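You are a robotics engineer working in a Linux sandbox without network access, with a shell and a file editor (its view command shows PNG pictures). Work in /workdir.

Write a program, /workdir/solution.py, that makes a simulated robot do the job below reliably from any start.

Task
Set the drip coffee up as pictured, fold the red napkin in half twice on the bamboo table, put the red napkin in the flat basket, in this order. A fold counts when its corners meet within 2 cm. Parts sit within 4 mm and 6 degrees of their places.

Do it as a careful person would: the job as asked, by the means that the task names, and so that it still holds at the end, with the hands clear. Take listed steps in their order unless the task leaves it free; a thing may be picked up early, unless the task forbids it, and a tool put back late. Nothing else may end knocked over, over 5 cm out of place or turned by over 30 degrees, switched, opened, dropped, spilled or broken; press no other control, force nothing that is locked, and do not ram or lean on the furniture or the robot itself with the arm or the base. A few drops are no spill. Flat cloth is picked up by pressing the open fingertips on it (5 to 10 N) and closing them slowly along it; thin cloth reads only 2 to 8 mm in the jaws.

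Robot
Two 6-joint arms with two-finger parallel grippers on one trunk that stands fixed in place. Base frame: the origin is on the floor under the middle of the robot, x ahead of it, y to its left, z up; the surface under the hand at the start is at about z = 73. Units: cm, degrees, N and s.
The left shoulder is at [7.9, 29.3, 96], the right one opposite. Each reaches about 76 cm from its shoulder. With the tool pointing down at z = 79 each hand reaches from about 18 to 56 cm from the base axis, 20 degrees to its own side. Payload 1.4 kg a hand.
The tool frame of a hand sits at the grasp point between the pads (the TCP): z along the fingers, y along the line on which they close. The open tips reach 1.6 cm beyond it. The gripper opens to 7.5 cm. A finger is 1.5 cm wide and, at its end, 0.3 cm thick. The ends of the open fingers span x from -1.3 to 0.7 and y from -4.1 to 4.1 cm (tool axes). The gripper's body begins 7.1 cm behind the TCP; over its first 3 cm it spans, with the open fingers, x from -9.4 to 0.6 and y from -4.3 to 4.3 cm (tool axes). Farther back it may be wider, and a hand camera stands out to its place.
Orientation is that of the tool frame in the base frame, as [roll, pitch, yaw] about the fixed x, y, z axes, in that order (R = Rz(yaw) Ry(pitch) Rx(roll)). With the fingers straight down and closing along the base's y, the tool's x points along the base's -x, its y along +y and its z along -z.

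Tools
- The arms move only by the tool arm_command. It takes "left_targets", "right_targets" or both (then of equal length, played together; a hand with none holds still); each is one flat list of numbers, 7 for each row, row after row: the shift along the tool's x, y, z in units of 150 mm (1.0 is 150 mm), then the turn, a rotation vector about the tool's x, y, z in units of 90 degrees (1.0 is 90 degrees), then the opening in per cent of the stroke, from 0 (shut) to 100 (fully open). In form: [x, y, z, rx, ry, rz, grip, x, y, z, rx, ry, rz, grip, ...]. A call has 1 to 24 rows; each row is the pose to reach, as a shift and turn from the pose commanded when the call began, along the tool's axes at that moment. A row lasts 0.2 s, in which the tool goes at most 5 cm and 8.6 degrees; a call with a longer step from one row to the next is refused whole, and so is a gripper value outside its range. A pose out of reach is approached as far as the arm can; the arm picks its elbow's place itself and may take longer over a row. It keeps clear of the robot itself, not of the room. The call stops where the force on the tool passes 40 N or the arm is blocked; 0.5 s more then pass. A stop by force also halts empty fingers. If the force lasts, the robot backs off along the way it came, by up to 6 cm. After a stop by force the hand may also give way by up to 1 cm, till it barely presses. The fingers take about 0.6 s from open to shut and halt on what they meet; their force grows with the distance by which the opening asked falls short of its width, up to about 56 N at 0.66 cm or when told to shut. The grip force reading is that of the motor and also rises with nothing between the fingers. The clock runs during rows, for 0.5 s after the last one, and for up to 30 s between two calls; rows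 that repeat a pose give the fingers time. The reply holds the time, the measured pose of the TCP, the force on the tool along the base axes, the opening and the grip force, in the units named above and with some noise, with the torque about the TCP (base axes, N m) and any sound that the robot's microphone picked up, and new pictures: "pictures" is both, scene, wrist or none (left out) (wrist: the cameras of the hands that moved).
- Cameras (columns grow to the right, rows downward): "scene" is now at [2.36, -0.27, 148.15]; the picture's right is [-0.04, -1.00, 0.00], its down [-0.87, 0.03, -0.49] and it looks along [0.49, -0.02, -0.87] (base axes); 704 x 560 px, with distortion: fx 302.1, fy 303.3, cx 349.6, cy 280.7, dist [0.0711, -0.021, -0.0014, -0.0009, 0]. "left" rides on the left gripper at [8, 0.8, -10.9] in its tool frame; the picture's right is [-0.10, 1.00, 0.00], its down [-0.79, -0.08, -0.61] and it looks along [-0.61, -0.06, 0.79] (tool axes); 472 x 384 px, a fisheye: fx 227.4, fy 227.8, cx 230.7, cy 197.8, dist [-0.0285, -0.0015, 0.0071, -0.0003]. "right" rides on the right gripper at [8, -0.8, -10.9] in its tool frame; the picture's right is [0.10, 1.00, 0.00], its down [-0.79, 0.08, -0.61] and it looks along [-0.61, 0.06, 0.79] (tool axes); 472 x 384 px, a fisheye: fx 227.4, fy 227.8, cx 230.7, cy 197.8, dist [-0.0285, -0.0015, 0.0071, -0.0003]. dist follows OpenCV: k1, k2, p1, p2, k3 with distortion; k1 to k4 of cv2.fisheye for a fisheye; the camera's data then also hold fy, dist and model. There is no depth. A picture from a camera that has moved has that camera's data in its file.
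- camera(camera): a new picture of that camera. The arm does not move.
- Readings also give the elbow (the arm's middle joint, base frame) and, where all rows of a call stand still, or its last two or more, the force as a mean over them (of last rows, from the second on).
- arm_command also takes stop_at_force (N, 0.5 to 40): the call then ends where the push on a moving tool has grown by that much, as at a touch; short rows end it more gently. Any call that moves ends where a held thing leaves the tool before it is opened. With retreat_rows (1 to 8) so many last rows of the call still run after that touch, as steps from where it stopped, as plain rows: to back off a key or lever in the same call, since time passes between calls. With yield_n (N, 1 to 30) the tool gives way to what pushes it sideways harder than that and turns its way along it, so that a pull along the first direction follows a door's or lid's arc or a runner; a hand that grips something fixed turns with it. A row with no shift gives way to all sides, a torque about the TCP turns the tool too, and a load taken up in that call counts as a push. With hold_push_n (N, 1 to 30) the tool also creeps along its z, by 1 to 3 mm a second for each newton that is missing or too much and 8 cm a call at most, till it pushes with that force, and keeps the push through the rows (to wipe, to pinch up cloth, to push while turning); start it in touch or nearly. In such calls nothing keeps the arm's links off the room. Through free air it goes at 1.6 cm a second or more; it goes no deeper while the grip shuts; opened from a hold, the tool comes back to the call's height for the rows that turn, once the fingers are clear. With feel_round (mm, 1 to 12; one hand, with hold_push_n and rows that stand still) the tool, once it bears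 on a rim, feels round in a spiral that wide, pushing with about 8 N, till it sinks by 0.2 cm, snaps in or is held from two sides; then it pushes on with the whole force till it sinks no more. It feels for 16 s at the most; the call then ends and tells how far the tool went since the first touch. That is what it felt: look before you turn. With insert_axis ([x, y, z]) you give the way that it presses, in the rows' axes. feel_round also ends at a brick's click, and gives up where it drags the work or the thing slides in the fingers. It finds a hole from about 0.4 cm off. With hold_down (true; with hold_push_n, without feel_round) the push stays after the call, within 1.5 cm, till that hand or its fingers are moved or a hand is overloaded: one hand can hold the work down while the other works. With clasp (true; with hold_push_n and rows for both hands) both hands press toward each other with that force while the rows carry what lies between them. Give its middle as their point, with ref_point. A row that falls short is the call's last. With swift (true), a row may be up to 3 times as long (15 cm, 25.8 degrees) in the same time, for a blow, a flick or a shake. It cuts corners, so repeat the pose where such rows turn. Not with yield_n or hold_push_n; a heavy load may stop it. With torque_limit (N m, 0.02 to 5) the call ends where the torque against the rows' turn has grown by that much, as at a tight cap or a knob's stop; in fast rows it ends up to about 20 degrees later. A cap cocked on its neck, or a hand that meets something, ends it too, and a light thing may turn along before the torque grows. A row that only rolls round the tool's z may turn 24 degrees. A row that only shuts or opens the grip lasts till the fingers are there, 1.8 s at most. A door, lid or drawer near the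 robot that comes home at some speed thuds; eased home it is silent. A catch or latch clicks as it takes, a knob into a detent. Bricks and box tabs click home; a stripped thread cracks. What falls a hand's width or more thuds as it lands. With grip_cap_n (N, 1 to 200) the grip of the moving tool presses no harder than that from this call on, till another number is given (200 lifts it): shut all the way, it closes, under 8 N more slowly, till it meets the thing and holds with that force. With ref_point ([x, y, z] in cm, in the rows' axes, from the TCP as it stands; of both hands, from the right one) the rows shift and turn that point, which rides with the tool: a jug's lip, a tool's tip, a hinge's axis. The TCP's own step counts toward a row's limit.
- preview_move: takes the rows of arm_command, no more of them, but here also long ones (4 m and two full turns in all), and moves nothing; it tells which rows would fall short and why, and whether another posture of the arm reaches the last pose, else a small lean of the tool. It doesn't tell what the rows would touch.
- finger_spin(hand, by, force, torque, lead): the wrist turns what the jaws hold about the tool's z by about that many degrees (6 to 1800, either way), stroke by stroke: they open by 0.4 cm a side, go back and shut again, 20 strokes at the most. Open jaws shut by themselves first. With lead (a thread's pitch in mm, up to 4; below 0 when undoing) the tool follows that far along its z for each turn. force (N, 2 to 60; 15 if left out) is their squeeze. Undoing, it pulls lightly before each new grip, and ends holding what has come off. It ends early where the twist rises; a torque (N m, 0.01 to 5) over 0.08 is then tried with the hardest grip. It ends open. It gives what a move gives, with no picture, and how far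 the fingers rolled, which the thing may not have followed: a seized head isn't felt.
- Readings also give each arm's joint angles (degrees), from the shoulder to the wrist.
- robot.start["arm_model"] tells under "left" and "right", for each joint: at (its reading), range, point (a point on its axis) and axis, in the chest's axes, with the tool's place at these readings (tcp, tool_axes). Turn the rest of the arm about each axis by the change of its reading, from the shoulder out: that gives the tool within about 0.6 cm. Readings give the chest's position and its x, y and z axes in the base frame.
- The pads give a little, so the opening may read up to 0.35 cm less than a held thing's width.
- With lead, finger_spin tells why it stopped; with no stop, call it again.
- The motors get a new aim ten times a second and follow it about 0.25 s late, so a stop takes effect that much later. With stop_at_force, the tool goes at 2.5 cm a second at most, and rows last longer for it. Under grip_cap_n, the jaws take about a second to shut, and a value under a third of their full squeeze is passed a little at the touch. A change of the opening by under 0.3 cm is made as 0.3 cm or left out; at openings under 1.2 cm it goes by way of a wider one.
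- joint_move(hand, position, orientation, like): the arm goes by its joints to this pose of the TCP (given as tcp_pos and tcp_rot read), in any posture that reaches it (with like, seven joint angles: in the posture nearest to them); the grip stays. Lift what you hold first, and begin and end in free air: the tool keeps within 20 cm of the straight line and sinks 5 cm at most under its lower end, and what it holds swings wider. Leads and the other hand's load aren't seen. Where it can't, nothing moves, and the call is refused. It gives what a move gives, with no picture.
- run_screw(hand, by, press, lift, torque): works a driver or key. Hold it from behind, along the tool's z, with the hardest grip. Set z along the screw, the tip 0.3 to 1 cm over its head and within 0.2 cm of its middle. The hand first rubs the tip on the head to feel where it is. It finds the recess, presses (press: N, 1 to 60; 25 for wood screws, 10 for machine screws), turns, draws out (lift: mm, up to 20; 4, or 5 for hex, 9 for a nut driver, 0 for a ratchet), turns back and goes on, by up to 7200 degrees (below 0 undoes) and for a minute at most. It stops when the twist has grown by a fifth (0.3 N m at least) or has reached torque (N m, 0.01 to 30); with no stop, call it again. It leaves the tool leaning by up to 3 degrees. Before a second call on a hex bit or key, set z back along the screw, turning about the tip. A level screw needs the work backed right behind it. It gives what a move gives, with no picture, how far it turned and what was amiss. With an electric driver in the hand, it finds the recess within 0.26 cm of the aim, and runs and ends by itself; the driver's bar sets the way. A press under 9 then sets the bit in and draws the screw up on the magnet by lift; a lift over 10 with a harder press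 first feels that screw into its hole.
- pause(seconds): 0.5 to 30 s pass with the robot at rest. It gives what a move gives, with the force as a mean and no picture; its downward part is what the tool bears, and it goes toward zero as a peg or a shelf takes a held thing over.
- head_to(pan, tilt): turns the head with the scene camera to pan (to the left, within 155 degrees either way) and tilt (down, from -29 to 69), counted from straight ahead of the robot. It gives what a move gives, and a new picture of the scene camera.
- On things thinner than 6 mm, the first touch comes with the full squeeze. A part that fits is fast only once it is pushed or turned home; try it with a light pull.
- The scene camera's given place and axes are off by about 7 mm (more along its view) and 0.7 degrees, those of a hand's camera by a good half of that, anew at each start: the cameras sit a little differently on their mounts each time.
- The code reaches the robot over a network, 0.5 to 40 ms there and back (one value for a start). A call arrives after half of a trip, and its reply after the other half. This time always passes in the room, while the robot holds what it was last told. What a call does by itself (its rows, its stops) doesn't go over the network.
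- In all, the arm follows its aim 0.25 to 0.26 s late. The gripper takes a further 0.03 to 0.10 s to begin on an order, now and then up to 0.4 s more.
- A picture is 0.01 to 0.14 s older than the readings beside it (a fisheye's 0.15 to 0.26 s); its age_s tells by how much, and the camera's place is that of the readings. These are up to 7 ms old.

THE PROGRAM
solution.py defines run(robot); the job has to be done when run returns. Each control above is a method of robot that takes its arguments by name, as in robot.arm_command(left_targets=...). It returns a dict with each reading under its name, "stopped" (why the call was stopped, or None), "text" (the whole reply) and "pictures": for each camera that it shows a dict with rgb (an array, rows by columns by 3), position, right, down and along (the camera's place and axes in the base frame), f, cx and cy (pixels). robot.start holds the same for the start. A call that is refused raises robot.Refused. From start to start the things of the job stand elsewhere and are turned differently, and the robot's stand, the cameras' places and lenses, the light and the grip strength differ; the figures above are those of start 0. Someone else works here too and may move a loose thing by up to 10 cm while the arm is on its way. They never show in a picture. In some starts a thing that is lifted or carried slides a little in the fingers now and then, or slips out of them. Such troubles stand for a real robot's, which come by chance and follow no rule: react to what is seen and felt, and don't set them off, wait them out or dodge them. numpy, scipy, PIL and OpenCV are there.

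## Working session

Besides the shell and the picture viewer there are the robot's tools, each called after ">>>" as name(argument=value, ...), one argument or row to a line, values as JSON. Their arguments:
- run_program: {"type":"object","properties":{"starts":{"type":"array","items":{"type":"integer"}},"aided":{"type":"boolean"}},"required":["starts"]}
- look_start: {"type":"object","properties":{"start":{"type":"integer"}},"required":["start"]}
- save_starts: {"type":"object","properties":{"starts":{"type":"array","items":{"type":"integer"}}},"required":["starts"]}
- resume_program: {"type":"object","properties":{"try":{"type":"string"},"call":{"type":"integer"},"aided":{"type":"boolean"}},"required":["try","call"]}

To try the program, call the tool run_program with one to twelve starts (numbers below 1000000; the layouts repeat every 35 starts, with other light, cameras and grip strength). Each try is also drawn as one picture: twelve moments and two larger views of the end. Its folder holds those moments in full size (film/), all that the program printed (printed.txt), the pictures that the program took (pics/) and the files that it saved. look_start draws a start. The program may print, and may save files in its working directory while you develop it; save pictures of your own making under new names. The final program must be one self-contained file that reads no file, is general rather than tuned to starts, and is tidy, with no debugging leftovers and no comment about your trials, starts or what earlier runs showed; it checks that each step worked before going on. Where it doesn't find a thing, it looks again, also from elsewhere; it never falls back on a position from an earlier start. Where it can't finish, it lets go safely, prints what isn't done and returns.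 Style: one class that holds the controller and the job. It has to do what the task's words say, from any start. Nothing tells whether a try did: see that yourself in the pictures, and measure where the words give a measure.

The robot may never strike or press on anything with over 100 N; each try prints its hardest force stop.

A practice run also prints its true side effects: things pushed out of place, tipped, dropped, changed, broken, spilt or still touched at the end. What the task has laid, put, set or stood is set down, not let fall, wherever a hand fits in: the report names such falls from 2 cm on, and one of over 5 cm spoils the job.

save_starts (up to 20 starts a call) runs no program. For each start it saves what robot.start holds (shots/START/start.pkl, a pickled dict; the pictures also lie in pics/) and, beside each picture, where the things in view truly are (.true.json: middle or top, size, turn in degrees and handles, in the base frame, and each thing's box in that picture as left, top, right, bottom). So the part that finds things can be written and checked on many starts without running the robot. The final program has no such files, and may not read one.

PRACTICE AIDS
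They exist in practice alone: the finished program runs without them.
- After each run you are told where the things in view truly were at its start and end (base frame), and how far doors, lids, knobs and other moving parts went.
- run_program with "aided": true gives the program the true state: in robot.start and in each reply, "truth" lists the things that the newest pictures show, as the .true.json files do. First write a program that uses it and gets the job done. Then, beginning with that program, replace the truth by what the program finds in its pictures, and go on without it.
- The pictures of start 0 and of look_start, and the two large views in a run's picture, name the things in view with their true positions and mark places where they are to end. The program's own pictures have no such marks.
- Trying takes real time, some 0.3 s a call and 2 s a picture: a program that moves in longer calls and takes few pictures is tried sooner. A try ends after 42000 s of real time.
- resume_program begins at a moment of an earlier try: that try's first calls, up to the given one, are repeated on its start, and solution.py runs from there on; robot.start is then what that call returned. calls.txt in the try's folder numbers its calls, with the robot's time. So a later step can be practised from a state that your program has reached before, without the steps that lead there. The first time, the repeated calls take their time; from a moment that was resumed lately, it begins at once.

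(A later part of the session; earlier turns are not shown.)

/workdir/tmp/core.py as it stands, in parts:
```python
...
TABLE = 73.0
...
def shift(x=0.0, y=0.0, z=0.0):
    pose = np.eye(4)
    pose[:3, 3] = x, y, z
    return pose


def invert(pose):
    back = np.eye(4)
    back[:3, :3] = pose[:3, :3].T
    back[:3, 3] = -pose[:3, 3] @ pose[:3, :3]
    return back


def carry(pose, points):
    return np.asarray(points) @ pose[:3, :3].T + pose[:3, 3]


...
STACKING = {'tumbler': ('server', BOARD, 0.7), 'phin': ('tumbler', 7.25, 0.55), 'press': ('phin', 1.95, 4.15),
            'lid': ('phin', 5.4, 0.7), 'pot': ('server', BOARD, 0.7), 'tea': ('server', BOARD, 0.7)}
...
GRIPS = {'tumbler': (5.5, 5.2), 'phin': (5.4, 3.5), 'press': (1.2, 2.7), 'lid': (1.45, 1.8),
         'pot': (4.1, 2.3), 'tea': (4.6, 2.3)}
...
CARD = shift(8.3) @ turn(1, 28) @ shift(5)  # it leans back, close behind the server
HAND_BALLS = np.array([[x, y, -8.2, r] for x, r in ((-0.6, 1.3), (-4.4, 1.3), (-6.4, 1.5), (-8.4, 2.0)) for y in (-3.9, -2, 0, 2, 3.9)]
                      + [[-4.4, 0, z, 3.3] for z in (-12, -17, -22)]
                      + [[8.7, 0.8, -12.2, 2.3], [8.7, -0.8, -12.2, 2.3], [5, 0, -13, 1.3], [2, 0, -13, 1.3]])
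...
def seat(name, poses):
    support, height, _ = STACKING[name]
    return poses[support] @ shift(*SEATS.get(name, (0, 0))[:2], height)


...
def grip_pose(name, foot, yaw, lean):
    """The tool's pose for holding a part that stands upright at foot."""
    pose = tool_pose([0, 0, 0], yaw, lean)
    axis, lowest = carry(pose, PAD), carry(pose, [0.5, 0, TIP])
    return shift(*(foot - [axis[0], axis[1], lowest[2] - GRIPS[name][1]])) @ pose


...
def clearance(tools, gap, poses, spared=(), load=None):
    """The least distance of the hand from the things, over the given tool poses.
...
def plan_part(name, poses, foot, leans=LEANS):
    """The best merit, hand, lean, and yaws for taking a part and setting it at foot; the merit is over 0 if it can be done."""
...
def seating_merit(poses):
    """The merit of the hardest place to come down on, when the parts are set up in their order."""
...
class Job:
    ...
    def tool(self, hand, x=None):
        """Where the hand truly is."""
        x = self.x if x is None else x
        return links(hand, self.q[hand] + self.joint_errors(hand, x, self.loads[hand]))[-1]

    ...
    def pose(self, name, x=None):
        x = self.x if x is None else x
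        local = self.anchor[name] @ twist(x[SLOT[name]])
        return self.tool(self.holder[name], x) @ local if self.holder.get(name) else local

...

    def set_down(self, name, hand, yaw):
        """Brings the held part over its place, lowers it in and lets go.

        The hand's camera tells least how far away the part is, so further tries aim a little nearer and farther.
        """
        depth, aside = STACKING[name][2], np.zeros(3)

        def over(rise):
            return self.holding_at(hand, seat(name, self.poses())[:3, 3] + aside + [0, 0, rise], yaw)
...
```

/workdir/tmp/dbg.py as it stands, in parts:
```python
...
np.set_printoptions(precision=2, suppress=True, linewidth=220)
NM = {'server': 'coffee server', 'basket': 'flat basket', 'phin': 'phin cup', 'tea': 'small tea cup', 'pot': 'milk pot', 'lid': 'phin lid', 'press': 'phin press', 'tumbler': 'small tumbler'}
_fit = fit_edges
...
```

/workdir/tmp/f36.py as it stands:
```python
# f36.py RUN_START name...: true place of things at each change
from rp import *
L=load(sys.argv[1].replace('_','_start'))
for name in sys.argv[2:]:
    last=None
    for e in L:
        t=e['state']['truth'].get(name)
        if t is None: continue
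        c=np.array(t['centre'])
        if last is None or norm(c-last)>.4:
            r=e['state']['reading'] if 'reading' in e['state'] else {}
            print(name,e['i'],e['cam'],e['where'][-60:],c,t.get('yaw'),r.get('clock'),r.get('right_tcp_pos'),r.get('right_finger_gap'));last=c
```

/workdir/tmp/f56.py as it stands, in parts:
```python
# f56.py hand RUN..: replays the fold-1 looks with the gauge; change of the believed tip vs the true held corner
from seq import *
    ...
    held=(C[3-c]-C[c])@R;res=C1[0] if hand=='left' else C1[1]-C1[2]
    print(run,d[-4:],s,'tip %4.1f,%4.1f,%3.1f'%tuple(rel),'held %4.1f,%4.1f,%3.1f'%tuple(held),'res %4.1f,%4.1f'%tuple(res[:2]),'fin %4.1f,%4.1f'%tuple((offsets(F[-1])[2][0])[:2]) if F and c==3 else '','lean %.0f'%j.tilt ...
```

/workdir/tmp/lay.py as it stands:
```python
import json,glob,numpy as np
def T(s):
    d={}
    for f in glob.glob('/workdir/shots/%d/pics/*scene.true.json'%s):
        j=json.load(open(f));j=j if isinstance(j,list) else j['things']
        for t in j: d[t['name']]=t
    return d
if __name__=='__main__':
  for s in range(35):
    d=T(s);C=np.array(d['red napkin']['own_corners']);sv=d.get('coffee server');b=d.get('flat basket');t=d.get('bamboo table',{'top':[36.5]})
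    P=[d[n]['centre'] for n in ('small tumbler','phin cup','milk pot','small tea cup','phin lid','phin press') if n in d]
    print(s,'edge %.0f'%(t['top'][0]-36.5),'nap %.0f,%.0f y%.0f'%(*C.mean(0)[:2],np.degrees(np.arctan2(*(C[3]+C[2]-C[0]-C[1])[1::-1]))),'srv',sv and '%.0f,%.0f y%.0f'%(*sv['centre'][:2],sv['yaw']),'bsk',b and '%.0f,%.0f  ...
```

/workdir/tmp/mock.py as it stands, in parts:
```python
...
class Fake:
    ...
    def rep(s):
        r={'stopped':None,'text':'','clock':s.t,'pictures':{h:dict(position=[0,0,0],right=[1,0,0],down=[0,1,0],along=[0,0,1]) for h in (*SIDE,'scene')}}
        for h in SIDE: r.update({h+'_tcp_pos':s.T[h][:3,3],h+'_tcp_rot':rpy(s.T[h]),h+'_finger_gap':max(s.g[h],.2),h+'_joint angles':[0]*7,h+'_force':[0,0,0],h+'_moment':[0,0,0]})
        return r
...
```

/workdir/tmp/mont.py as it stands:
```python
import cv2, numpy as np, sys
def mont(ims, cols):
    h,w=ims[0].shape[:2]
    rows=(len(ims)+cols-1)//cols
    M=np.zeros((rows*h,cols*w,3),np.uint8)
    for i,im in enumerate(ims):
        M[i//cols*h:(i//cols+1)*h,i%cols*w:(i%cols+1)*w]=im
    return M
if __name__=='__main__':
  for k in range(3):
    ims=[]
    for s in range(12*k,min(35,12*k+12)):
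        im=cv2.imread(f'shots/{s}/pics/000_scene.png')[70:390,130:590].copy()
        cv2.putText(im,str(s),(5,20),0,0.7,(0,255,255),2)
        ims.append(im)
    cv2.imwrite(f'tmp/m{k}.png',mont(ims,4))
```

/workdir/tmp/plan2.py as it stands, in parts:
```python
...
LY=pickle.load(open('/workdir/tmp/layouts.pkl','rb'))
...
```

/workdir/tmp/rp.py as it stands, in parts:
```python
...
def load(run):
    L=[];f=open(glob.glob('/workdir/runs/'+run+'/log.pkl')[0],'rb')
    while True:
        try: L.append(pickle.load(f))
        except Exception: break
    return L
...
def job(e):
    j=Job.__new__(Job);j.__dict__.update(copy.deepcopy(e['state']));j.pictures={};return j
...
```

```bash
cd /workdir/tmp; for r in 032_579 035_672 033_602 035_674 049_1092 048_1060; do echo $r; python3 f36.py $r 'phin lid' | tail -3; done; cat > f62.py <<'EOF'
from rp import *
for r in sys.argv[1:]:
    L=load(r.replace('_','_start'))
    for e in L:
        if 'set_down' not in e['where']: continue
        j=job(e)
        if 'pot' not in j.placed or 'tea' in j.placed: continue
        tr=e['state']['truth'];T=j.tool(e['cam']);d=np.subtract(tr['phin cup']['centre'],tr['small tea cup']['centre'])
        lid=carry(j.pose('tea'),[0,0,2.1])+d+[0,0,5.4-3.05]
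        print(r,e['i'],'true-rel lid in tool',carry(invert(T),lid).round(1),'believed',carry(invert(T),j.pose('lid')[:3,3]).round(1),'lean %.0f'%np.degrees(np.arccos(-T[2,2])),'gap',j.reading['right_finger_gap'],tr['phin lid'].get('tilt'))
EOF
python3 f62.py 049_1090 032_579 035_672 049_1092
```

```text
032_579
phin lid 102 right set_down>nudge [ 62.8 -10.   88.4] -70.0 305.7 [58.46, -18.35, 79.61] 4.58
phin lid 111 right set_down>nudge [63.1 -9.6 88.5] -73.0 335.7 [58.61, -18.31, 79.59] 4.58
phin lid 112 right set_down>nudge [62.8 -9.9 88.4] -73.0 341.2 [58.4, -18.67, 78.94] 4.58
035_672
phin lid 58 right set_down>nudge [ 50.7 -21.2  89. ] -88.0 162.9 [50.34, -20.89, 91.23] 1.46
phin lid 91 right set_down>nudge [ 51.  -21.   88.8] -87.0 269.7 [56.96, -27.61, 79.07] 4.07
phin lid 119 right set_down>nudge [ 50.9 -21.   88.4] -87.0 384.9 [49.74, -30.56, 79.46] 4.54
033_602
phin lid 60 right set_down>nudge [ 50.9 -21.2  89.9] -89.0 185.7 [50.37, -21.0, 92.09] 1.46
phin lid 62 right set_down>nudge [ 50.8 -21.2  89.2] -89.0 188.8 [50.28, -20.94, 91.31] 1.46
phin lid 65 right set_down>nudge [ 51.1 -21.1  88.4] -89.0 201.6 [50.57, -20.85, 90.52] 1.46
035_674
phin lid 43 right set_down>nudge [ 64.6 -20.4  89.2] -81.0 136.1 [64.1, -20.43, 92.3] 1.44
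phin lid 46 right set_down>nudge [ 64.2 -20.5  88.4] -81.0 144.6 [63.81, -20.48, 91.54] 1.44
phin lid 47 right set_down>let_go>fingers [ 64.6 -20.4  88.4] -81.0 148.3 [63.64, -20.53, 91.39] 2.74
049_1092
phin lid 68 right set_down>nudge [ 50.4 -21.   90.1] -88.0 217.7 [50.07, -20.65, 92.17] 1.46
phin lid 69 right set_down>nudge [ 50.3 -21.   89.1] -88.0 219.5 [49.93, -20.62, 91.19] 1.46
phin lid 74 right set_down>let_go>fingers [ 50.6 -20.9  88.4] -88.0 241.5 [50.12, -20.96, 90.12] 2.77
048_1060
phin lid 54 right set_down>nudge [66.4 -2.4 88.4] -70.0 168.1 [65.61, -2.38, 91.4] 1.43
phin lid 73 right set_down>nudge [66.3 -2.4 88.8] -70.0 225.8 [60.21, -9.42, 79.71] 4.56
phin lid 74 right set_down>nudge [66.5 -2.3 88.4] -70.0 227.0 [60.26, -9.41, 79.83] 4.56
049_1090 96 true-rel lid in tool [-10.7   5.   -1.3] believed [-10.9   5.1  -1.2] lean 27 gap 4.52 0
049_1090 97 true-rel lid in tool [-10.9   4.6  -2.1] believed [-11.    4.5  -2. ] lean 27 gap 4.52 0
049_1090 98 true-rel lid in tool [-11.2   4.6  -2.6] believed [-11.3   4.5  -2.5] lean 27 gap 4.52 0
049_1090 99 true-rel lid in tool [-11.5   4.4  -3.1] believed [-11.6   4.5  -3. ] lean 27 gap 4.52 0
049_1090 100 true-rel lid in tool [-11.7   4.5  -3.2] believed [-11.6   4.5  -3.2] lean 28 gap 4.52 18
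049_1090 101 true-rel lid in tool [-11.9   4.5  -3.5] believed [-11.7   4.5  -3.7] lean 27 gap 4.52 83
049_1090 102 true-rel lid in tool [-11.9   4.4  -4.2] believed [-11.9   4.5  -4.1] lean 26 gap 5.89 87
049_1090 103 true-rel lid in tool [-11.5   4.5  -0.8] believed [-11.6   4.6  -0.7] lean 26 gap 5.89 98
032_579 73 true-rel lid in tool [-11.3   3.8  -1.4] believed [-11.3   3.7  -1.3] lean 25 gap 4.58 0
032_579 74 true-rel lid in tool [-10.7   3.7  -2.7] believed [-10.8   3.6  -2.5] lean 24 gap 4.58 0
032_579 75 true-rel lid in tool [-10.9   3.5  -3.3] believed [-11.    3.6  -3. ] lean 24 gap 4.58 0
032_579 76 true-rel lid in tool [-10.9   3.5  -3.2] believed [-11.1   3.5  -3.1] lean 24 gap 4.58 0
032_579 77 true-rel lid in tool [-10.9   3.5  -3.2] believed [-11.1   3.6  -3. ] lean 24 gap 4.58 0
032_579 78 true-rel lid in tool [-10.7   3.6  -3.1] believed [-10.8   3.7  -3.1] lean 25 gap 4.58 1
032_579 79 true-rel lid in tool [-10.8   3.6  -3.2] believed [-10.9   3.6  -3.1] lean 25 gap 4.58 0
032_579 80 true-rel lid in tool [-11.2   3.4  -3.3] believed [-11.2   3.4  -3.2] lean 25 gap 4.58 0
032_579 81 true-rel lid in tool [-11.3   3.5  -3.2] believed [-11.2   3.5  -3.2] lean 25 gap 4.58 0
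032_579 82 true-rel lid in tool [-11.2   3.5  -3.3] believed [-11.2   3.5  -3.2] lean 25 gap 4.58 0
032_579 83 true-rel lid in tool [-11.8   3.5  -3.4] believed [-11.7   3.5  -3.3] lean 23 gap 4.58 0
032_579 84 true-rel lid in tool [-11.7   3.7  -3.4] believed [-11.6   3.6  -3.3] lean 23 gap 4.58 0
032_579 85 true-rel lid in tool [-11.2   3.7  -3.2] believed [-11.2   3.7  -3.1] lean 24 gap 4.58 0
032_579 86 true-rel lid in tool [-11.2   3.7  -3.2] believed [-11.1   3.6  -3.1] lean 24 gap 4.58 0
032_579 87 true-rel lid in tool [-11.1   3.5  -3.1] believed [-11.1   3.4  -3.1] lean 24 gap 4.58 0
032_579 88 true-rel lid in tool [-11.2   3.5  -3.1] believed [-11.1   3.5  -3.1] lean 24 gap 4.58 0
032_579 89 true-rel lid in tool [-11.    3.5  -3.2] believed [-10.9   3.6  -3.1] lean 25 gap 4.58 1
032_579 90 true-rel lid in tool [-11.    3.4  -3.2] believed [-11.    3.4  -3.2] lean 25 gap 4.58 1
032_579 91 true-rel lid in tool [-11.2   3.4  -3.2] believed [-11.1   3.5  -3.2] lean 24 gap 4.58 0
032_579 92 true-rel lid in tool [-11.3   3.4  -3.3] believed [-11.2   3.4  -3.3] lean 24 gap 4.58 0
032_579 93 true-rel lid in tool [-11.8   3.5  -3.4] believed [-11.7   3.4  -3.3] lean 22 gap 4.58 0
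032_579 94 true-rel lid in tool [-11.7   3.5  -3.6] believed [-11.6   3.5  -3.5] lean 23 gap 4.58 1
032_579 95 true-rel lid in tool [-11.6   3.7  -3.4] believed [-11.4   3.5  -3.4] lean 23 gap 4.58 3
032_579 96 true-rel lid in tool [-11.4   3.6  -3.3] believed [-11.1   3.6  -3.1] lean 23 gap 4.58 6
032_579 97 true-rel lid in tool [-11.3   3.6  -3.2] believed [-11.1   3.5  -3.2] lean 23 gap 4.58 6
032_579 98 true-rel lid in tool [-11.4   3.5  -3.4] believed [-11.    3.5  -3.4] lean 24 gap 4.58 4
032_579 99 true-rel lid in tool [-11.3   3.6  -3.5] believed [-10.9   3.5  -3.5] lean 25 gap 4.58 3
032_579 100 true-rel lid in tool [-11.5   3.5  -3.3] believed [-11.    3.4  -3.6] lean 25 gap 4.58 2
032_579 101 true-rel lid in tool [-11.5   3.6  -3.6] believed [-11.2   3.4  -3.6] lean 25 gap 4.58 2
032_579 102 true-rel lid in tool [-11.5   3.5  -3.5] believed [-11.3   3.3  -3.5] lean 24 gap 4.58 1
032_579 103 true-rel lid in tool [-11.5   3.5  -3.5] believed [-11.3   3.4  -3.5] lean 24 gap 4.58 1
032_579 104 true-rel lid in tool [-11.9   3.6  -3.6] believed [-11.7   3.4  -3.5] lean 23 gap 4.58 0
032_579 105 true-rel lid in tool [-11.6   3.8  -3.3] believed [-11.4   3.6  -3.2] lean 22 gap 4.58 0
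032_579 106 true-rel lid in tool [-11.2   3.8  -3.2] believed [-11.    3.6  -3.1] lean 23 gap 4.58 0
032_579 107 true-rel lid in tool [-11.3   3.7  -3.3] believed [-11.1   3.6  -3.2] lean 23 gap 4.58 0
032_579 108 true-rel lid in tool [-11.1   3.7  -3.2] believed [-10.9   3.5  -3.3] lean 24 gap 4.58 1
032_579 109 true-rel lid in tool [-11.2   3.7  -3.2] believed [-10.9   3.6  -3.4] lean 24 gap 4.58 1
032_579 110 true-rel lid in tool [-11.6   3.3  -3.6] believed [-11.4   3.3  -3.6] lean 23 gap 4.58 1
032_579 111 true-rel lid in tool [-11.6   3.5  -3.7] believed [-11.2   3.5  -3.7] lean 23 gap 4.58 3
032_579 112 true-rel lid in tool [-12.    3.7  -4.4] believed [-11.6   3.5  -4.4] lean 22 gap 4.58 1
032_579 113 true-rel lid in tool [-12.4   3.7  -4.7] believed [-12.1   3.5  -4.8] lean 22 gap 5.92 0
032_579 114 true-rel lid in tool [-12.    3.6  -1.2] believed [-11.8   3.4  -1.3] lean 21 gap 5.92 0
035_672 116 true-rel lid in tool [-10.7   3.6  -1.1] believed [-10.7   3.7  -1.3] lean 28 gap 4.54 8
035_672 117 true-rel lid in tool [-10.9   3.9  -1.9] believed [-10.9   4.   -1.9] lean 27 gap 4.54 8
035_672 118 true-rel lid in tool [-11.1   3.8  -2.5] believed [-11.1   3.9  -2.6] lean 28 gap 4.54 8
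035_672 119 true-rel lid in tool [-11.2   3.8  -2.9] believed [-11.3   3.9  -3. ] lean 28 gap 4.54 0
035_672 120 true-rel lid in tool [-11.2   3.8  -2.9] believed [-11.3   3.9  -3.1] lean 28 gap 4.54 0
035_672 121 true-rel lid in tool [-11.2   3.8  -2.9] believed [-11.3   3.9  -3.1] lean 28 gap 4.54 0
035_672 122 true-rel lid in tool [-11.3   3.7  -2.9] believed [-11.3   3.8  -3.1] lean 28 gap 4.54 0
035_672 123 true-rel lid in tool [-11.3   3.8  -2.9] believed [-11.3   3.8  -3.1] lean 28 gap 4.54 0
035_672 124 true-rel lid in tool [-11.5   3.5  -2.9] believed [-11.4   3.6  -3. ] lean 27 gap 4.54 0
035_672 125 true-rel lid in tool [-11.4   3.4  -2.7] believed [-11.4   3.6  -2.8] lean 27 gap 4.54 0
035_672 126 true-rel lid in tool [-11.4   3.7  -2.7] believed [-11.3   3.8  -2.8] lean 27 gap 4.54 0
035_672 127 true-rel lid in tool [-11.2   3.6  -2.7] believed [-11.3   3.7  -2.7] lean 27 gap 4.54 0
035_672 128 true-rel lid in tool [-11.1   3.7  -2.5] believed [-11.1   3.9  -2.6] lean 27 gap 4.54 0
035_672 129 true-rel lid in tool [-11.1   3.9  -2.7] believed [-11.2   4.   -2.8] lean 28 gap 4.54 0
035_672 130 true-rel lid in tool [-11.2   3.9  -2.9] believed [-11.3   4.   -3.1] lean 28 gap 4.54 0
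035_672 131 true-rel lid in tool [-11.2   3.8  -2.9] believed [-11.3   4.   -3.1] lean 28 gap 4.54 0
035_672 132 true-rel lid in tool [-11.3   3.8  -2.9] believed [-11.3   4.   -3.1] lean 28 gap 4.54 0
035_672 133 true-rel lid in tool [-11.4   3.7  -2.8] believed [-11.3   3.8  -3. ] lean 28 gap 4.54 0
035_672 134 true-rel lid in tool [-11.3   3.7  -2.9] believed [-11.3   3.9  -3.1] lean 28 gap 4.54 0
035_672 135 true-rel lid in tool [-11.5   3.2  -2.8] believed [-11.5   3.5  -2.9] lean 27 gap 4.54 0
035_672 136 true-rel lid in tool [-11.4   3.3  -2.6] believed [-11.4   3.5  -2.6] lean 26 gap 4.54 0
035_672 137 true-rel lid in tool [-11.1   3.6  -2.5] believed [-11.    3.8  -2.6] lean 27 gap 4.54 0
035_672 138 true-rel lid in tool [-11.3   3.8  -3.1] believed [-11.2   3.9  -3.2] lean 27 gap 4.54 0
035_672 139 true-rel lid in tool [-11.7   3.6  -3.5] believed [-11.6   3.8  -3.8] lean 27 gap 4.54 0
035_672 140 true-rel lid in tool [-11.7   3.7  -3.5] believed [-11.6   3.9  -3.8] lean 27 gap 4.54 0
035_672 141 true-rel lid in tool [-12.    3.8  -4. ] believed [-11.8   3.9  -4.3] lean 27 gap 5.94 0
035_672 142 true-rel lid in tool [-11.3   3.5  -0.5] believed [-11.1   3.6  -0.8] lean 27 gap 5.94 0
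049_1092 99 true-rel lid in tool [-11.3   4.2  -0.9] believed [-10.9   4.   -1.2] lean 28 gap 4.51 0
049_1092 100 true-rel lid in tool [-11.3   4.4  -1.9] believed [-11.2   4.4  -2. ] lean 27 gap 4.51 0
049_1092 101 true-rel lid in tool [-11.2   4.4  -2.6] believed [-11.1   4.4  -2.7] lean 27 gap 4.51 0
049_1092 102 true-rel lid in tool [-11.4   4.3  -2.9] believed [-11.3   4.3  -2.9] lean 27 gap 4.51 0
049_1092 103 true-rel lid in tool [-11.3   4.4  -3.2] believed [-11.3   4.5  -3.3] lean 27 gap 4.51 0
049_1092 104 true-rel lid in tool [-11.3   4.3  -3.2] believed [-11.3   4.5  -3.3] lean 28 gap 4.51 0
049_1092 105 true-rel lid in tool [-11.3   4.2  -3.2] believed [-11.3   4.4  -3.3] lean 28 gap 4.51 0
049_1092 106 true-rel lid in tool [-11.4   4.2  -3.1] believed [-11.3   4.3  -3.3] lean 28 gap 4.51 0
049_1092 107 true-rel lid in tool [-11.5   4.   -2.9] believed [-11.3   4.1  -3. ] lean 27 gap 4.51 0
049_1092 108 true-rel lid in tool [-11.4   4.   -2.7] believed [-11.3   4.1  -2.8] lean 27 gap 4.51 0
049_1092 109 true-rel lid in tool [-11.4   4.2  -2.6] believed [-11.3   4.2  -2.6] lean 27 gap 4.51 0
049_1092 110 true-rel lid in tool [-11.4   4.1  -2.5] believed [-11.3   4.2  -2.6] lean 27 gap 4.51 0
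049_1092 111 true-rel lid in tool [-11.5   4.2  -2.4] believed [-11.4   4.3  -2.5] lean 27 gap 4.51 0
049_1092 112 true-rel lid in tool [-11.9   4.2  -3. ] believed [-11.7   4.3  -3.2] lean 27 gap 4.51 0
049_1092 113 true-rel lid in tool [-11.9   4.3  -3. ] believed [-11.7   4.4  -3.2] lean 27 gap 4.51 0
049_1092 114 true-rel lid in tool [-11.8   4.4  -3. ] believed [-11.7   4.5  -3.2] lean 27 gap 4.51 0
049_1092 115 true-rel lid in tool [-11.8   4.2  -3. ] believed [-11.7   4.3  -3.2] lean 27 gap 4.51 0
049_1092 116 true-rel lid in tool [-11.8   4.   -2.8] believed [-11.7   4.1  -2.9] lean 27 gap 4.51 0
049_1092 117 true-rel lid in tool [-11.3   4.7  -2.3] believed [-11.1   4.7  -2.4] lean 27 gap 4.51 0
049_1092 118 true-rel lid in tool [-11.2   4.1  -2.6] believed [-11.2   4.3  -2.7] lean 27 gap 4.51 0
049_1092 119 true-rel lid in tool [-11.5   4.2  -3.2] believed [-11.4   4.3  -3.3] lean 27 gap 4.51 0
049_1092 120 true-rel lid in tool [-11.8   4.3  -3.7] believed [-11.7   4.4  -3.9] lean 27 gap 4.51 0
049_1092 121 true-rel lid in tool [-11.9   4.3  -3.9] believed [-11.7   4.4  -4.1] lean 27 gap 5.91 0
049_1092 122 true-rel lid in tool [-11.3   4.   -0.4] believed [-11.2   4.1  -0.5] lean 27 gap 5.91 0
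```

```bash
cd /workdir/tmp; cat > g20.py <<'EOF'
from plan2 import *
import core
NEW=core.HAND_BALLS.copy()
for k in map(int,sys.argv[1:]):
    P=dict(LY[k]);P.pop('napkin',None);P['table']=shift(z=TABLE);P['card']=shift(*P['server'][:3,3])@CARD
    s=''
    for old in (1,0):
        core.HAND_BALLS=NEW.copy()
        if old: core.HAND_BALLS[:20,3]=1.3
        m=seating_merit(P);Q=dict(P);s+=' || m %.1f'%m
        for n in STACKING:
            if n in('pot','tea'):
                r=plan_part(n,Q,seat(n,Q)[:3,3]);core_old=core.HAND_BALLS;core.HAND_BALLS=NEW
                c=clearance([grip_pose(n,seat(n,Q)[:3,3],r[4],r[2])],GRIPS[n][0]+1.3,{'lid':Q['lid']}) if r[1] else 0;core.HAND_BALLS=core_old
                s+=' %s %.1f %s l%d y%.0f lid%.1f'%(n,r[0],(r[1] or '-')[0],r[2],r[4],c)
            Q[n]=seat(n,Q)
    print(k,s,flush=True)
EOF
(python3 g20.py $(seq 0 17) > o1.txt &  python3 g20.py $(seq 18 34) > o2.txt; wait); cat o1.txt o2.txt
```

```text
0  || m 4.1 pot 4.0 r l34 y80 lid2.1 tea 4.3 r l30 y34 lid1.2 || m 4.1 pot 4.0 r l38 y80 lid2.9 tea 4.3 r l34 y34 lid2.0
1  || m 3.8 pot 3.7 r l46 y56 lid2.0 tea 4.2 r l34 y45 lid2.0 || m 3.8 pot 3.7 r l46 y56 lid2.0 tea 4.2 r l38 y45 lid2.8
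2  || m 4.1 pot 4.0 r l46 y59 lid3.0 tea 4.4 r l34 y32 lid2.0 || m 4.1 pot 4.0 r l46 y59 lid3.0 tea 4.4 r l38 y32 lid2.7
3  || m 3.8 pot 3.7 r l46 y51 lid1.8 tea 4.3 r l38 y42 lid2.6 || m 3.8 pot 3.7 r l46 y51 lid1.8 tea 4.3 r l38 y42 lid2.6
4  || m 3.9 pot 3.6 r l54 y38 lid1.9 tea 4.3 r l38 y39 lid2.6 || m 3.9 pot 3.6 r l54 y38 lid1.9 tea 4.3 r l38 y39 lid2.6
5  || m -10.7 pot -inf - l0 y0 lid0.0 tea 4.2 r l42 y39 lid3.1 || m -10.7 pot -inf - l0 y0 lid0.0 tea 4.2 r l42 y39 lid3.1
6  || m 4.0 pot 4.0 r l42 y72 lid3.3 tea 4.2 r l30 y33 lid1.3 || m 4.0 pot 4.0 r l42 y72 lid3.3 tea 4.2 r l34 y33 lid2.1
7  || m 4.0 pot 4.0 r l10 y-8 lid1.8 tea 4.0 r l34 y50 lid1.8 || m 4.0 pot 4.0 r l10 y-8 lid1.8 tea 4.0 r l38 y50 lid2.6
8  || m 3.9 pot -inf r l54 y82 lid5.0 tea 4.3 r l38 y42 lid2.6 || m 3.9 pot -inf r l54 y82 lid5.0 tea 4.3 r l38 y42 lid2.6
9  || m 3.8 pot 3.7 r l46 y41 lid1.7 tea 4.3 r l42 y31 lid3.3 || m 3.8 pot 3.7 r l46 y41 lid1.7 tea 4.3 r l42 y31 lid3.3
10  || m 4.1 pot 3.9 r l46 y47 lid2.9 tea 4.3 r l30 y20 lid1.2 || m 4.1 pot 3.9 r l46 y47 lid2.9 tea 4.3 r l30 y30 lid1.7
11  || m 4.0 pot 3.9 r l46 y69 lid2.9 tea 4.3 r l38 y40 lid2.6 || m 4.0 pot 3.9 r l46 y69 lid2.9 tea 4.3 r l38 y40 lid2.6
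12  || m 3.9 pot 3.7 r l46 y58 lid2.4 tea 4.2 r l34 y38 lid1.9 || m 3.9 pot 3.7 r l46 y58 lid2.4 tea 4.1 r l34 y38 lid1.9
13  || m 4.1 pot 4.0 r l42 y70 lid2.7 tea 4.4 r l38 y33 lid2.5 || m 4.1 pot 4.0 r l42 y70 lid2.7 tea 4.4 r l38 y33 lid2.5
14  || m 4.0 pot 3.9 r l46 y61 lid3.0 tea 4.2 r l26 y43 lid0.8 || m 4.0 pot 3.9 r l46 y61 lid3.0 tea 4.1 r l30 y43 lid1.6
15  || m 4.1 pot 4.0 r l46 y60 lid3.1 tea 4.3 r l30 y33 lid1.2 || m 4.1 pot 4.0 r l46 y60 lid3.1 tea 4.3 r l34 y33 lid2.0
16  || m 3.9 pot 3.8 r l46 y40 lid1.9 tea 4.3 r l34 y30 lid2.0 || m 3.9 pot 3.8 r l46 y40 lid1.9 tea 4.3 r l38 y30 lid2.8
17  || m 3.8 pot 3.7 r l50 y33 lid1.6 tea 4.3 r l38 y34 lid2.6 || m 3.8 pot 3.7 r l50 y33 lid1.6 tea 4.3 r l38 y34 lid2.6
18  || m 2.0 pot 1.9 r l50 y34 lid1.1 tea 4.1 r l38 y44 lid2.4 || m 2.0 pot 1.9 r l50 y34 lid1.1 tea 4.1 r l38 y44 lid2.4
19  || m 4.1 pot 3.8 r l46 y61 lid3.0 tea 4.2 r l26 y42 lid0.8 || m 4.1 pot 3.8 r l46 y61 lid3.0 tea 4.1 r l30 y42 lid1.6
20  || m 4.1 pot 4.0 r l38 y77 lid2.6 tea 4.4 r l38 y30 lid2.5 || m 4.1 pot 4.0 r l38 y77 lid2.6 tea 4.4 r l38 y30 lid2.5
21  || m 4.0 pot 3.9 r l42 y60 lid2.3 tea 4.3 r l38 y31 lid2.5 || m 4.0 pot 3.9 r l42 y60 lid2.3 tea 4.3 r l38 y31 lid2.5
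22  || m 4.0 pot 3.9 r l46 y45 lid2.2 tea 4.4 r l38 y27 lid2.6 || m 4.0 pot 3.9 r l46 y45 lid2.2 tea 4.4 r l38 y27 lid2.6
23  || m -11.0 pot -inf - l0 y0 lid0.0 tea -inf - l0 y0 lid0.0 || m -11.0 pot -inf - l0 y0 lid0.0 tea -inf - l0 y0 lid0.0
24  || m 2.2 pot 2.0 r l50 y37 lid1.0 tea 4.1 r l42 y45 lid3.0 || m 2.2 pot 2.0 r l50 y37 lid1.0 tea 4.1 r l42 y45 lid3.0
25  || m 3.9 pot 3.9 r l46 y43 lid2.0 tea 4.4 r l34 y35 lid2.1 || m 3.9 pot 3.9 r l46 y43 lid2.0 tea 4.4 r l42 y25 lid3.1
26  || m 4.0 pot 3.8 r l18 y-33 lid1.2 tea 4.2 r l30 y38 lid1.3 || m 4.0 pot 3.8 r l18 y-33 lid1.2 tea 4.2 r l34 y38 lid2.1
27  || m 2.2 pot 4.3 r l38 y-37 lid2.9 tea 2.0 r l50 y-28 lid1.2 || m 2.2 pot 4.3 r l38 y-37 lid2.9 tea 2.0 r l50 y-28 lid1.2
28  || m 2.8 pot 4.5 l l34 y-57 lid2.8 tea 2.6 l l50 y-35 lid1.1 || m 2.8 pot 4.5 l l34 y-57 lid2.8 tea 2.6 l l50 y-35 lid1.1
29  || m 4.0 pot 3.8 r l10 y-21 lid1.6 tea 4.2 r l30 y41 lid1.6 || m 4.0 pot 3.8 r l10 y-21 lid1.6 tea 4.1 r l30 y41 lid1.6
30  || m 3.9 pot 3.7 r l50 y39 lid1.7 tea 4.3 r l38 y40 lid2.7 || m 3.9 pot 3.7 r l50 y39 lid1.7 tea 4.3 r l38 y40 lid2.7
31  || m 2.5 pot 2.4 r l46 y28 lid1.2 tea 4.3 r l34 y39 lid2.2 || m 2.5 pot 2.4 r l46 y28 lid1.2 tea 4.3 r l38 y29 lid2.4
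32  || m 4.0 pot 3.7 r l42 y51 lid2.0 tea 4.2 r l30 y33 lid1.3 || m 4.0 pot 3.7 r l42 y51 lid2.0 tea 4.1 r l30 y43 lid1.9
33  || m 4.0 pot 2.8 r l38 y53 lid1.4 tea 4.1 r l26 y44 lid0.8 || m 4.0 pot 2.8 r l38 y53 lid1.4 tea 4.0 r l30 y44 lid1.6
34  || m 4.0 pot 3.9 r l42 y62 lid2.4 tea 4.3 r l34 y33 lid1.9 || m 4.0 pot 3.9 r l42 y62 lid2.4 tea 4.3 r l38 y33 lid2.7
```

```bash
cd /workdir/tmp; (timeout 500 python3 mock.py 0 2 5 7 9 11 14 > o1.txt 2>&1 & timeout 500 python3 mock.py 17 20 23 26 28 29 32 > o2.txt 2>&1; wait); cat o1.txt o2.txt | cut -c1-330
```

```text
Traceback (most recent call last):
  File "/workdir/tmp/mock.py", line 71, in dry
    try: j.find_napkin();getattr(j,st)()
                         ~~~~~~~~~~~~~^^
  File "/workdir/tmp/core.py", line 1743, in second_fold
    held = self.take_open_corner(frames['left'])
  File "/workdir/tmp/core.py", line 1713, in take_open_corner
    gap, force = self.reading['left_finger_gap'], self.reading['left_finger_force']
                                                  ~~~~~~~~~~~~^^^^^^^^^^^^^^^^^^^^^
KeyError: 'left_finger_force'
0 t83 n39  | first  at [45. 24.] th10  p[[0,21,0],[0,21,0]] [[-8,29,0],[23,23,0]] t[[0,4,0]] p[[0,8,0]]
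Traceback (most recent call last):
  File "/workdir/tmp/mock.py", line 71, in dry
    try: j.find_napkin();getattr(j,st)()
                         ~~~~~~~~~~~~~^^
  File "/workdir/tmp/core.py", line 1743, in second_fold
    held = self.take_open_corner(frames['left'])
  File "/workdir/tmp/core.py", line 1713, in take_open_corner
    gap, force = self.reading['left_finger_gap'], self.reading['left_finger_force']
                                                  ~~~~~~~~~~~~^^^^^^^^^^^^^^^^^^^^^
KeyError: 'left_finger_force'
2 t96 n46  | first  at [50. 24.] th10  t[[-0,4,0],[1,24,0]] p[[0,24,0],[0,24,0]] [[-10,32,-0],[20,29,0]] t[[0,4,0]] p[[0,8,0]]
Traceback (most recent call last):
  File "/workdir/tmp/mock.py", line 71, in dry
    try: j.find_napkin();getattr(j,st)()
                         ~~~~~~~~~~~~~^^
  File "/workdir/tmp/core.py", line 1743, in second_fold
    held = self.take_open_corner(frames['left'])
  File "/workdir/tmp/core.py", line 1713, in take_open_corner
    gap, force = self.reading['left_finger_gap'], self.reading['left_finger_force']
                                                  ~~~~~~~~~~~~^^^^^^^^^^^^^^^^^^^^^
KeyError: 'left_finger_force'
5 t82 n39  | first  at [54. 13.] th10  p[[0,21,0],[0,21,0]] [[-22,41,0],[11,37,0]] t[[0,4,0]] p[[0,8,0]]
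Traceback (most recent call last):
  File "/workdir/tmp/mock.py", line 71, in dry
    try: j.find_napkin();getattr(j,st)()
                         ~~~~~~~~~~~~~^^
  File "/workdir/tmp/core.py", line 1743, in second_fold
    held = self.take_open_corner(frames['left'])
  File "/workdir/tmp/core.py", line 1713, in take_open_corner
    gap, force = self.reading['left_finger_gap'], self.reading['left_finger_force']
                                                  ~~~~~~~~~~~~^^^^^^^^^^^^^^^^^^^^^
KeyError: 'left_finger_force'
7 t94 n45  | first  at [42. 10.] th10  t[[2,7,0],[-2,7,0]] p[[0,15,0],[0,15,0]] [[-18,19,0],[6,7,0]] t[[0,4,0]] p[[0,8,0]]
Traceback (most recent call last):
  File "/workdir/tmp/mock.py", line 71, in dry
    try: j.find_napkin();getattr(j,st)()
                         ~~~~~~~~~~~~~^^
  File "/workdir/tmp/core.py", line 1743, in second_fold
    held = self.take_open_corner(frames['left'])
  File "/workdir/tmp/core.py", line 1713, in take_open_corner
    gap, force = self.reading['left_finger_gap'], self.reading['left_finger_force']
                                                  ~~~~~~~~~~~~^^^^^^^^^^^^^^^^^^^^^
KeyError: 'left_finger_force'
9 t95 n45  | first  at [54. 13.] th10  t[[-0,5,0],[-0,12,0]] p[[0,24,0],[0,24,0]] [[-22,41,0],[11,36,0]] t[[0,4,0]] p[[0,8,0]]
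Traceback (most recent call last):
  File "/workdir/tmp/mock.py", line 71, in dry
    try: j.find_napkin();getattr(j,st)()
                         ~~~~~~~~~~~~~^^
  File "/workdir/tmp/core.py", line 1743, in second_fold
    held = self.take_open_corner(frames['left'])
  File "/workdir/tmp/core.py", line 1713, in take_open_corner
    gap, force = self.reading['left_finger_gap'], self.reading['left_finger_force']
                                                  ~~~~~~~~~~~~^^^^^^^^^^^^^^^^^^^^^
KeyError: 'left_finger_force'
11 t95 n46  | first  at [45. 22.] th10  t[[-0,4,0],[1,18,0]] p[[0,24,0],[0,24,0]] [[-8,30,0],[14,19,0]] t[[0,4,0]] p[[0,8,0]]
Traceback (most recent call last):
  File "/workdir/tmp/mock.py", line 71, in dry
    try: j.find_napkin();getattr(j,st)()
                         ~~~~~~~~~~~~~^^
  File "/workdir/tmp/core.py", line 1743, in second_fold
    held = self.take_open_corner(frames['left'])
  File "/workdir/tmp/core.py", line 1713, in take_open_corner
    gap, force = self.reading['left_finger_gap'], self.reading['left_finger_force']
                                                  ~~~~~~~~~~~~^^^^^^^^^^^^^^^^^^^^^
KeyError: 'left_finger_force'
14 t81 n39  | first  at [50. 16.] th10  p[[0,21,0],[0,21,0]] [[-12,30,0],[5,27,0]] t[[0,4,0]] p[[0,8,0]]
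Traceback (most recent call last):
  File "/workdir/tmp/mock.py", line 71, in dry
    try: j.find_napkin();getattr(j,st)()
                         ~~~~~~~~~~~~~^^
  File "/workdir/tmp/core.py", line 1743, in second_fold
    held = self.take_open_corner(frames['left'])
  File "/workdir/tmp/core.py", line 1713, in take_open_corner
    gap, force = self.reading['left_finger_gap'], self.reading['left_finger_force']
                                                  ~~~~~~~~~~~~^^^^^^^^^^^^^^^^^^^^^
KeyError: 'left_finger_force'
17 t81 n39  | first  at [54. 13.] th10  p[[0,21,0],[0,21,0]] [[-22,41,0],[11,37,0]] t[[0,4,0]] p[[0,8,0]]
Traceback (most recent call last):
  File "/workdir/tmp/mock.py", line 71, in dry
    try: j.find_napkin();getattr(j,st)()
                         ~~~~~~~~~~~~~^^
  File "/workdir/tmp/core.py", line 1743, in second_fold
    held = self.take_open_corner(frames['left'])
  File "/workdir/tmp/core.py", line 1713, in take_open_corner
    gap, force = self.reading['left_finger_gap'], self.reading['left_finger_force']
                                                  ~~~~~~~~~~~~^^^^^^^^^^^^^^^^^^^^^
KeyError: 'left_finger_force'
20 t95 n46  | first  at [45. 21.] th10  t[[-0,4,0],[1,16,0]] p[[0,23,0],[0,23,0]] [[-10,29,0],[13,17,0]] t[[0,4,0]] p[[0,8,0]]
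Traceback (most recent call last):
  File "/workdir/tmp/mock.py", line 71, in dry
    try: j.find_napkin();getattr(j,st)()
                         ~~~~~~~~~~~~~^^
  File "/workdir/tmp/core.py", line 1743, in second_fold
    held = self.take_open_corner(frames['left'])
  File "/workdir/tmp/core.py", line 1713, in take_open_corner
    gap, force = self.reading['left_finger_gap'], self.reading['left_finger_force']
                                                  ~~~~~~~~~~~~^^^^^^^^^^^^^^^^^^^^^
KeyError: 'left_finger_force'
23 t82 n40  | first llee 1.0 pinch>travel at [50. 15.] th10  p[[-3,20,0],[0,27,0]] [[-14,31,-0],[-1,27,0]] t[[0,4,0]] p[[0,8,0]]
Traceback (most recent call last):
  File "/workdir/tmp/mock.py", line 71, in dry
    try: j.find_napkin();getattr(j,st)()
                         ~~~~~~~~~~~~~^^
  File "/workdir/tmp/core.py", line 1743, in second_fold
    held = self.take_open_corner(frames['left'])
  File "/workdir/tmp/core.py", line 1713, in take_open_corner
    gap, force = self.reading['left_finger_gap'], self.reading['left_finger_force']
                                                  ~~~~~~~~~~~~^^^^^^^^^^^^^^^^^^^^^
KeyError: 'left_finger_force'
26 t95 n45  | first  at [45. 15.] th10  t[[2,7,-0],[-2,7,0]] p[[-0,18,0],[-0,18,0]] [[-7,23,-0],[8,16,0]] t[[0,4,0]] p[[0,8,0]]
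Traceback (most recent call last):
  File "/workdir/tmp/mock.py", line 71, in dry
    try: j.find_napkin();getattr(j,st)()
                         ~~~~~~~~~~~~~^^
  File "/workdir/tmp/core.py", line 1743, in second_fold
    held = self.take_open_corner(frames['left'])
  File "/workdir/tmp/core.py", line 1713, in take_open_corner
    gap, force = self.reading['left_finger_gap'], self.reading['left_finger_force']
                                                  ~~~~~~~~~~~~^^^^^^^^^^^^^^^^^^^^^
KeyError: 'left_finger_force'
28 t84 n39  | first  at [50. 27.] th10  p[[0,22,0],[0,22,0]] [[-6,33,0],[23,35,0]] t[[0,4,0]] p[[0,8,0]]
Traceback (most recent call last):
  File "/workdir/tmp/mock.py", line 71, in dry
    try: j.find_napkin();getattr(j,st)()
                         ~~~~~~~~~~~~~^^
  File "/workdir/tmp/core.py", line 1743, in second_fold
    held = self.take_open_corner(frames['left'])
  File "/workdir/tmp/core.py", line 1713, in take_open_corner
    gap, force = self.reading['left_finger_gap'], self.reading['left_finger_force']
                                                  ~~~~~~~~~~~~^^^^^^^^^^^^^^^^^^^^^
KeyError: 'left_finger_force'
29 t95 n45  | first  at [42. 13.] th10  t[[2,7,-0],[-2,7,0]] p[[0,15,0],[0,15,0]] [[-2,19,0],[2,9,0]] t[[0,4,0]] p[[0,8,0]]
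Traceback (most recent call last):
  File "/workdir/tmp/mock.py", line 71, in dry
    try: j.find_napkin();getattr(j,st)()
                         ~~~~~~~~~~~~~^^
  File "/workdir/tmp/core.py", line 1743, in second_fold
    held = self.take_open_corner(frames['left'])
  File "/workdir/tmp/core.py", line 1713, in take_open_corner
    gap, force = self.reading['left_finger_gap'], self.reading['left_finger_force']
                                                  ~~~~~~~~~~~~^^^^^^^^^^^^^^^^^^^^^
KeyError: 'left_finger_force'
32 t94 n45  | first  at [50. 17.] th10  t[[0,4,0],[-0,18,0]] p[[0,24,0],[0,24,0]] [[-16,30,0],[4,27,0]] t[[0,4,0]] p[[0,8,0]]
```

```bash
cd /workdir/tmp; sed -i "s/h+'_force':\[0,0,0\]/h+'_finger_force':40,h+'_force':[0,0,0]/" mock.py; (timeout 500 python3 mock.py 0 2 5 7 9 11 14 > o1.txt 2>&1 & timeout 500 python3 mock.py 17 20 23 26 28 29 32 > o2.txt 2>&1; wait); cat o1.txt o2.txt | cut -c1-400 | head -30
```

```text
0 t196 n91  | first  at [45. 24.] th10 | secon  | stow   p[[0,21,0],[0,21,0]] [[-8,29,0],[23,23,0]] t[[0,4,0]] p[[0,8,0]] p[[-0,20,0]] a[[-0,6,-0],[-1,48,3]] a[[-0,6,0],[-1,48,3]] a[[-1,6,0],[-1,48,3]] a[[-2,6,0],[-6,48,3]] a[[-6,11,0],[-11,44,2]] [[-12,44,3]] [[-0,6,0]] t[[0,4,0]] sw[37. -5.] p[[-0,10,0]] [[-0,10,0]]
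2 t209 n99  | first  at [50. 24.] th10 | secon  | stow   t[[-0,4,0],[1,24,0]] p[[0,24,0],[0,24,0]] [[-10,32,-0],[20,29,0]] t[[0,4,0]] p[[0,8,0]] p[[-0,20,0]] a[[1,7,0],[1,48,-1]] a[[1,7,0],[1,48,-1]] a[[1,6,0],[1,48,-1]] a[[1,6,0],[1,48,-1]] a[[1,6,0],[1,48,-0]] [[1,48,-0]] [[0,6,0]] t[[0,4,0]] sw[44. -1.] p[[-0,10,0]] [[-0,10,0]]
5 t195 n93  | first  at [54. 13.] th10 | secon  | stow   p[[0,21,0],[0,21,0]] [[-22,41,0],[11,37,0]] t[[0,4,0]] p[[0,8,0]] p[[-0,20,0]] a[[0,7,0],[0,47,0]] a[[0,7,0],[0,47,0]] a[[0,7,0],[0,47,1]] a[[1,7,0],[0,47,1]] a[[-1,6,0],[-1,48,3]] [[-1,48,2]] [[-0,6,0]] t[[0,4,0]] sw[45.  0.] p[[-0,10,0]] [[-0,12,0]]
7 t210 n98  | first  at [42. 10.] th10 | secon  | stow   t[[2,7,0],[-2,7,0]] p[[0,15,0],[0,15,0]] [[-18,19,0],[6,7,0]] t[[0,4,0]] p[[0,8,0]] p[[-0,20,0]] a[[-0,6,0],[-1,48,2]] a[[-0,6,0],[-1,48,2]] a[[-2,6,-0],[-15,51,4]] a[[-3,6,0],[-21,50,8]] a[[-2,10,0],[-24,45,8]] [[-33,48,11]] [[-0,6,0]] t[[0,4,0]] sw[33. -5.] p[[-0,10,0]] [[-0,10,0]]
9 t210 n99  | first  at [54. 13.] th10 | secon  | stow   t[[-0,5,0],[-0,12,0]] p[[0,24,0],[0,24,0]] [[-22,41,0],[11,36,0]] t[[0,4,0]] p[[0,8,0]] p[[-0,20,0]] a[[0,7,0],[0,47,0]] a[[0,7,0],[0,47,0]] a[[0,7,0],[0,47,1]] a[[1,7,0],[0,47,1]] a[[-1,6,-0],[-1,48,3]] [[-1,48,3]] [[-0,6,0]] t[[0,4,0]] sw[45.  0.] p[[-0,10,0]] [[-1,18,-0]]
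11 t208 n98  | first  at [45. 22.] th10 | secon  | stow   t[[-0,4,0],[1,18,0]] p[[0,24,0],[0,24,0]] [[-8,30,0],[14,19,0]] t[[0,4,0]] p[[0,8,0]] p[[-0,20,0]] a[[-1,6,0],[-1,48,2]] a[[-0,6,0],[-1,48,2]] a[[-0,6,0],[-1,48,2]] a[[-2,6,0],[-5,49,1]] a[[-2,10,0],[-13,45,8]] [[-13,45,8]] [[-0,6,0]] t[[0,4,0]] sw[38. -5.] p[[-0,10,0]] [[-0,10,0]]
14 t194 n92  | first  at [50. 16.] th10 | secon  | stow   p[[0,21,0],[0,21,0]] [[-12,30,0],[5,27,0]] t[[0,4,0]] p[[0,8,0]] p[[-0,20,0]] a[[1,7,0],[1,48,-1]] a[[1,7,0],[1,48,-1]] a[[1,6,0],[1,48,-1]] a[[1,6,0],[1,48,-1]] a[[-1,8,0],[-0,46,-1]] [[-1,46,-1]] [[0,6,0]] t[[0,4,0]] sw[42. -3.] p[[-0,10,0]] [[-0,10,0]]
17 t195 n93  | first  at [54. 13.] th10 | secon  | stow   p[[0,21,0],[0,21,0]] [[-22,41,0],[11,37,0]] t[[0,4,0]] p[[0,8,0]] p[[-0,20,0]] a[[0,7,0],[0,47,0]] a[[0,7,0],[0,47,0]] a[[0,7,0],[0,47,1]] a[[1,7,0],[0,47,1]] a[[-1,6,0],[-1,48,3]] [[-1,48,2]] [[-0,6,0]] t[[0,4,0]] sw[45.  0.] p[[-0,10,0]] [[-0,10,0]]
20 t208 n98  | first  at [45. 21.] th10 | secon  | stow   t[[-0,4,0],[1,16,0]] p[[0,23,0],[0,23,0]] [[-10,29,0],[13,17,0]] t[[0,4,0]] p[[0,8,0]] p[[-0,20,0]] a[[-0,6,0],[-1,48,2]] a[[-0,6,0],[-1,48,2]] a[[-2,6,0],[-3,48,3]] a[[-2,6,-0],[-8,49,5]] a[[-1,11,0],[-15,44,8]] [[-15,44,8]] [[0,6,0]] t[[0,4,0]] sw[37. -5.] p[[-0,10,0]] [[-0,10,0]]
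23 t197 n94  | first llee 1.0 pinch>travel at [50. 15.] th10 | secon  | stow rlee 1.8 draw_into_basket>rise  p[[-3,20,0],[0,27,0]] [[-14,31,-0],[-1,27,0]] t[[0,4,0]] p[[0,8,0]] p[[-0,20,0]] a[[1,7,0],[1,48,-1]] a[[1,7,0],[1,48,-1]] a[[1,6,0],[1,48,-1]] a[[1,6,0],[1,48,-1]] a[[1,6,0],[1,48,-0]] [[1,48,-0]] [[0,6,0]] t[[0,4,0]] sw[45.  0.] p[[-0,10,0]] [[0,11,-0]]
26 t209 n98  | first  at [45. 15.] th10 | secon  | stow   t[[2,7,-0],[-2,7,0]] p[[-0,18,0],[-0,18,0]] [[-7,23,-0],[8,16,0]] t[[0,4,0]] p[[0,8,0]] p[[-0,20,0]] a[[-0,6,0],[-1,48,3]] a[[-0,6,0],[-1,48,3]] a[[-1,6,0],[-2,47,3]] a[[-2,6,-0],[-7,49,2]] a[[-4,12,0],[-8,45,-10]] [[-8,45,-10]] [[0,6,0]] t[[0,4,0]] sw[38. -5.] p[[-0,10,0]] [[-0,10,0]]
28 t197 n92  | first  at [50. 27.] th10 | secon  | stow   p[[0,22,0],[0,22,0]] [[-6,33,0],[23,35,0]] t[[0,4,0]] p[[0,8,0]] p[[-0,20,0]] a[[1,7,0],[1,48,-1]] a[[1,7,0],[1,48,-1]] a[[1,6,0],[1,48,-1]] a[[1,6,0],[1,48,-1]] a[[0,6,-0],[1,47,-4]] [[0,48,-1]] [[0,6,0]] t[[0,4,0]] sw[44. -1.] p[[-0,10,0]] [[-1,21,0]]
29 t212 n98  | first  at [42. 13.] th10 | secon  | stow   t[[2,7,-0],[-2,7,0]] p[[0,15,0],[0,15,0]] [[-2,19,0],[2,9,0]] t[[0,4,0]] p[[0,8,0]] p[[-0,20,0]] a[[-0,6,-0],[-1,48,3]] a[[-2,6,-0],[-3,47,3]] a[[-2,6,0],[-18,50,8]] a[[-2,6,0],[-24,50,10]] a[[-4,17,0],[-22,45,-22]] [[-28,45,2]] [[-0,6,0]] t[[0,4,0]] sw[33. -5.] p[[-0,10,0]] [[-0,10,0]]
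32 t207 n98  | first  at [50. 17.] th10 | secon  | stow   t[[0,4,0],[-0,18,0]] p[[0,24,0],[0,24,0]] [[-16,30,0],[4,27,0]] t[[0,4,0]] p[[0,8,0]] p[[-0,20,0]] a[[1,7,0],[1,48,-1]] a[[1,7,0],[1,48,-1]] a[[1,6,0],[1,48,-1]] a[[1,6,0],[1,48,-1]] a[[1,6,0],[1,48,-0]] [[1,48,-0]] [[-0,6,0]] t[[0,4,0]] sw[45.  0.] p[[-0,10,0]] [[-0,10,0]]
```

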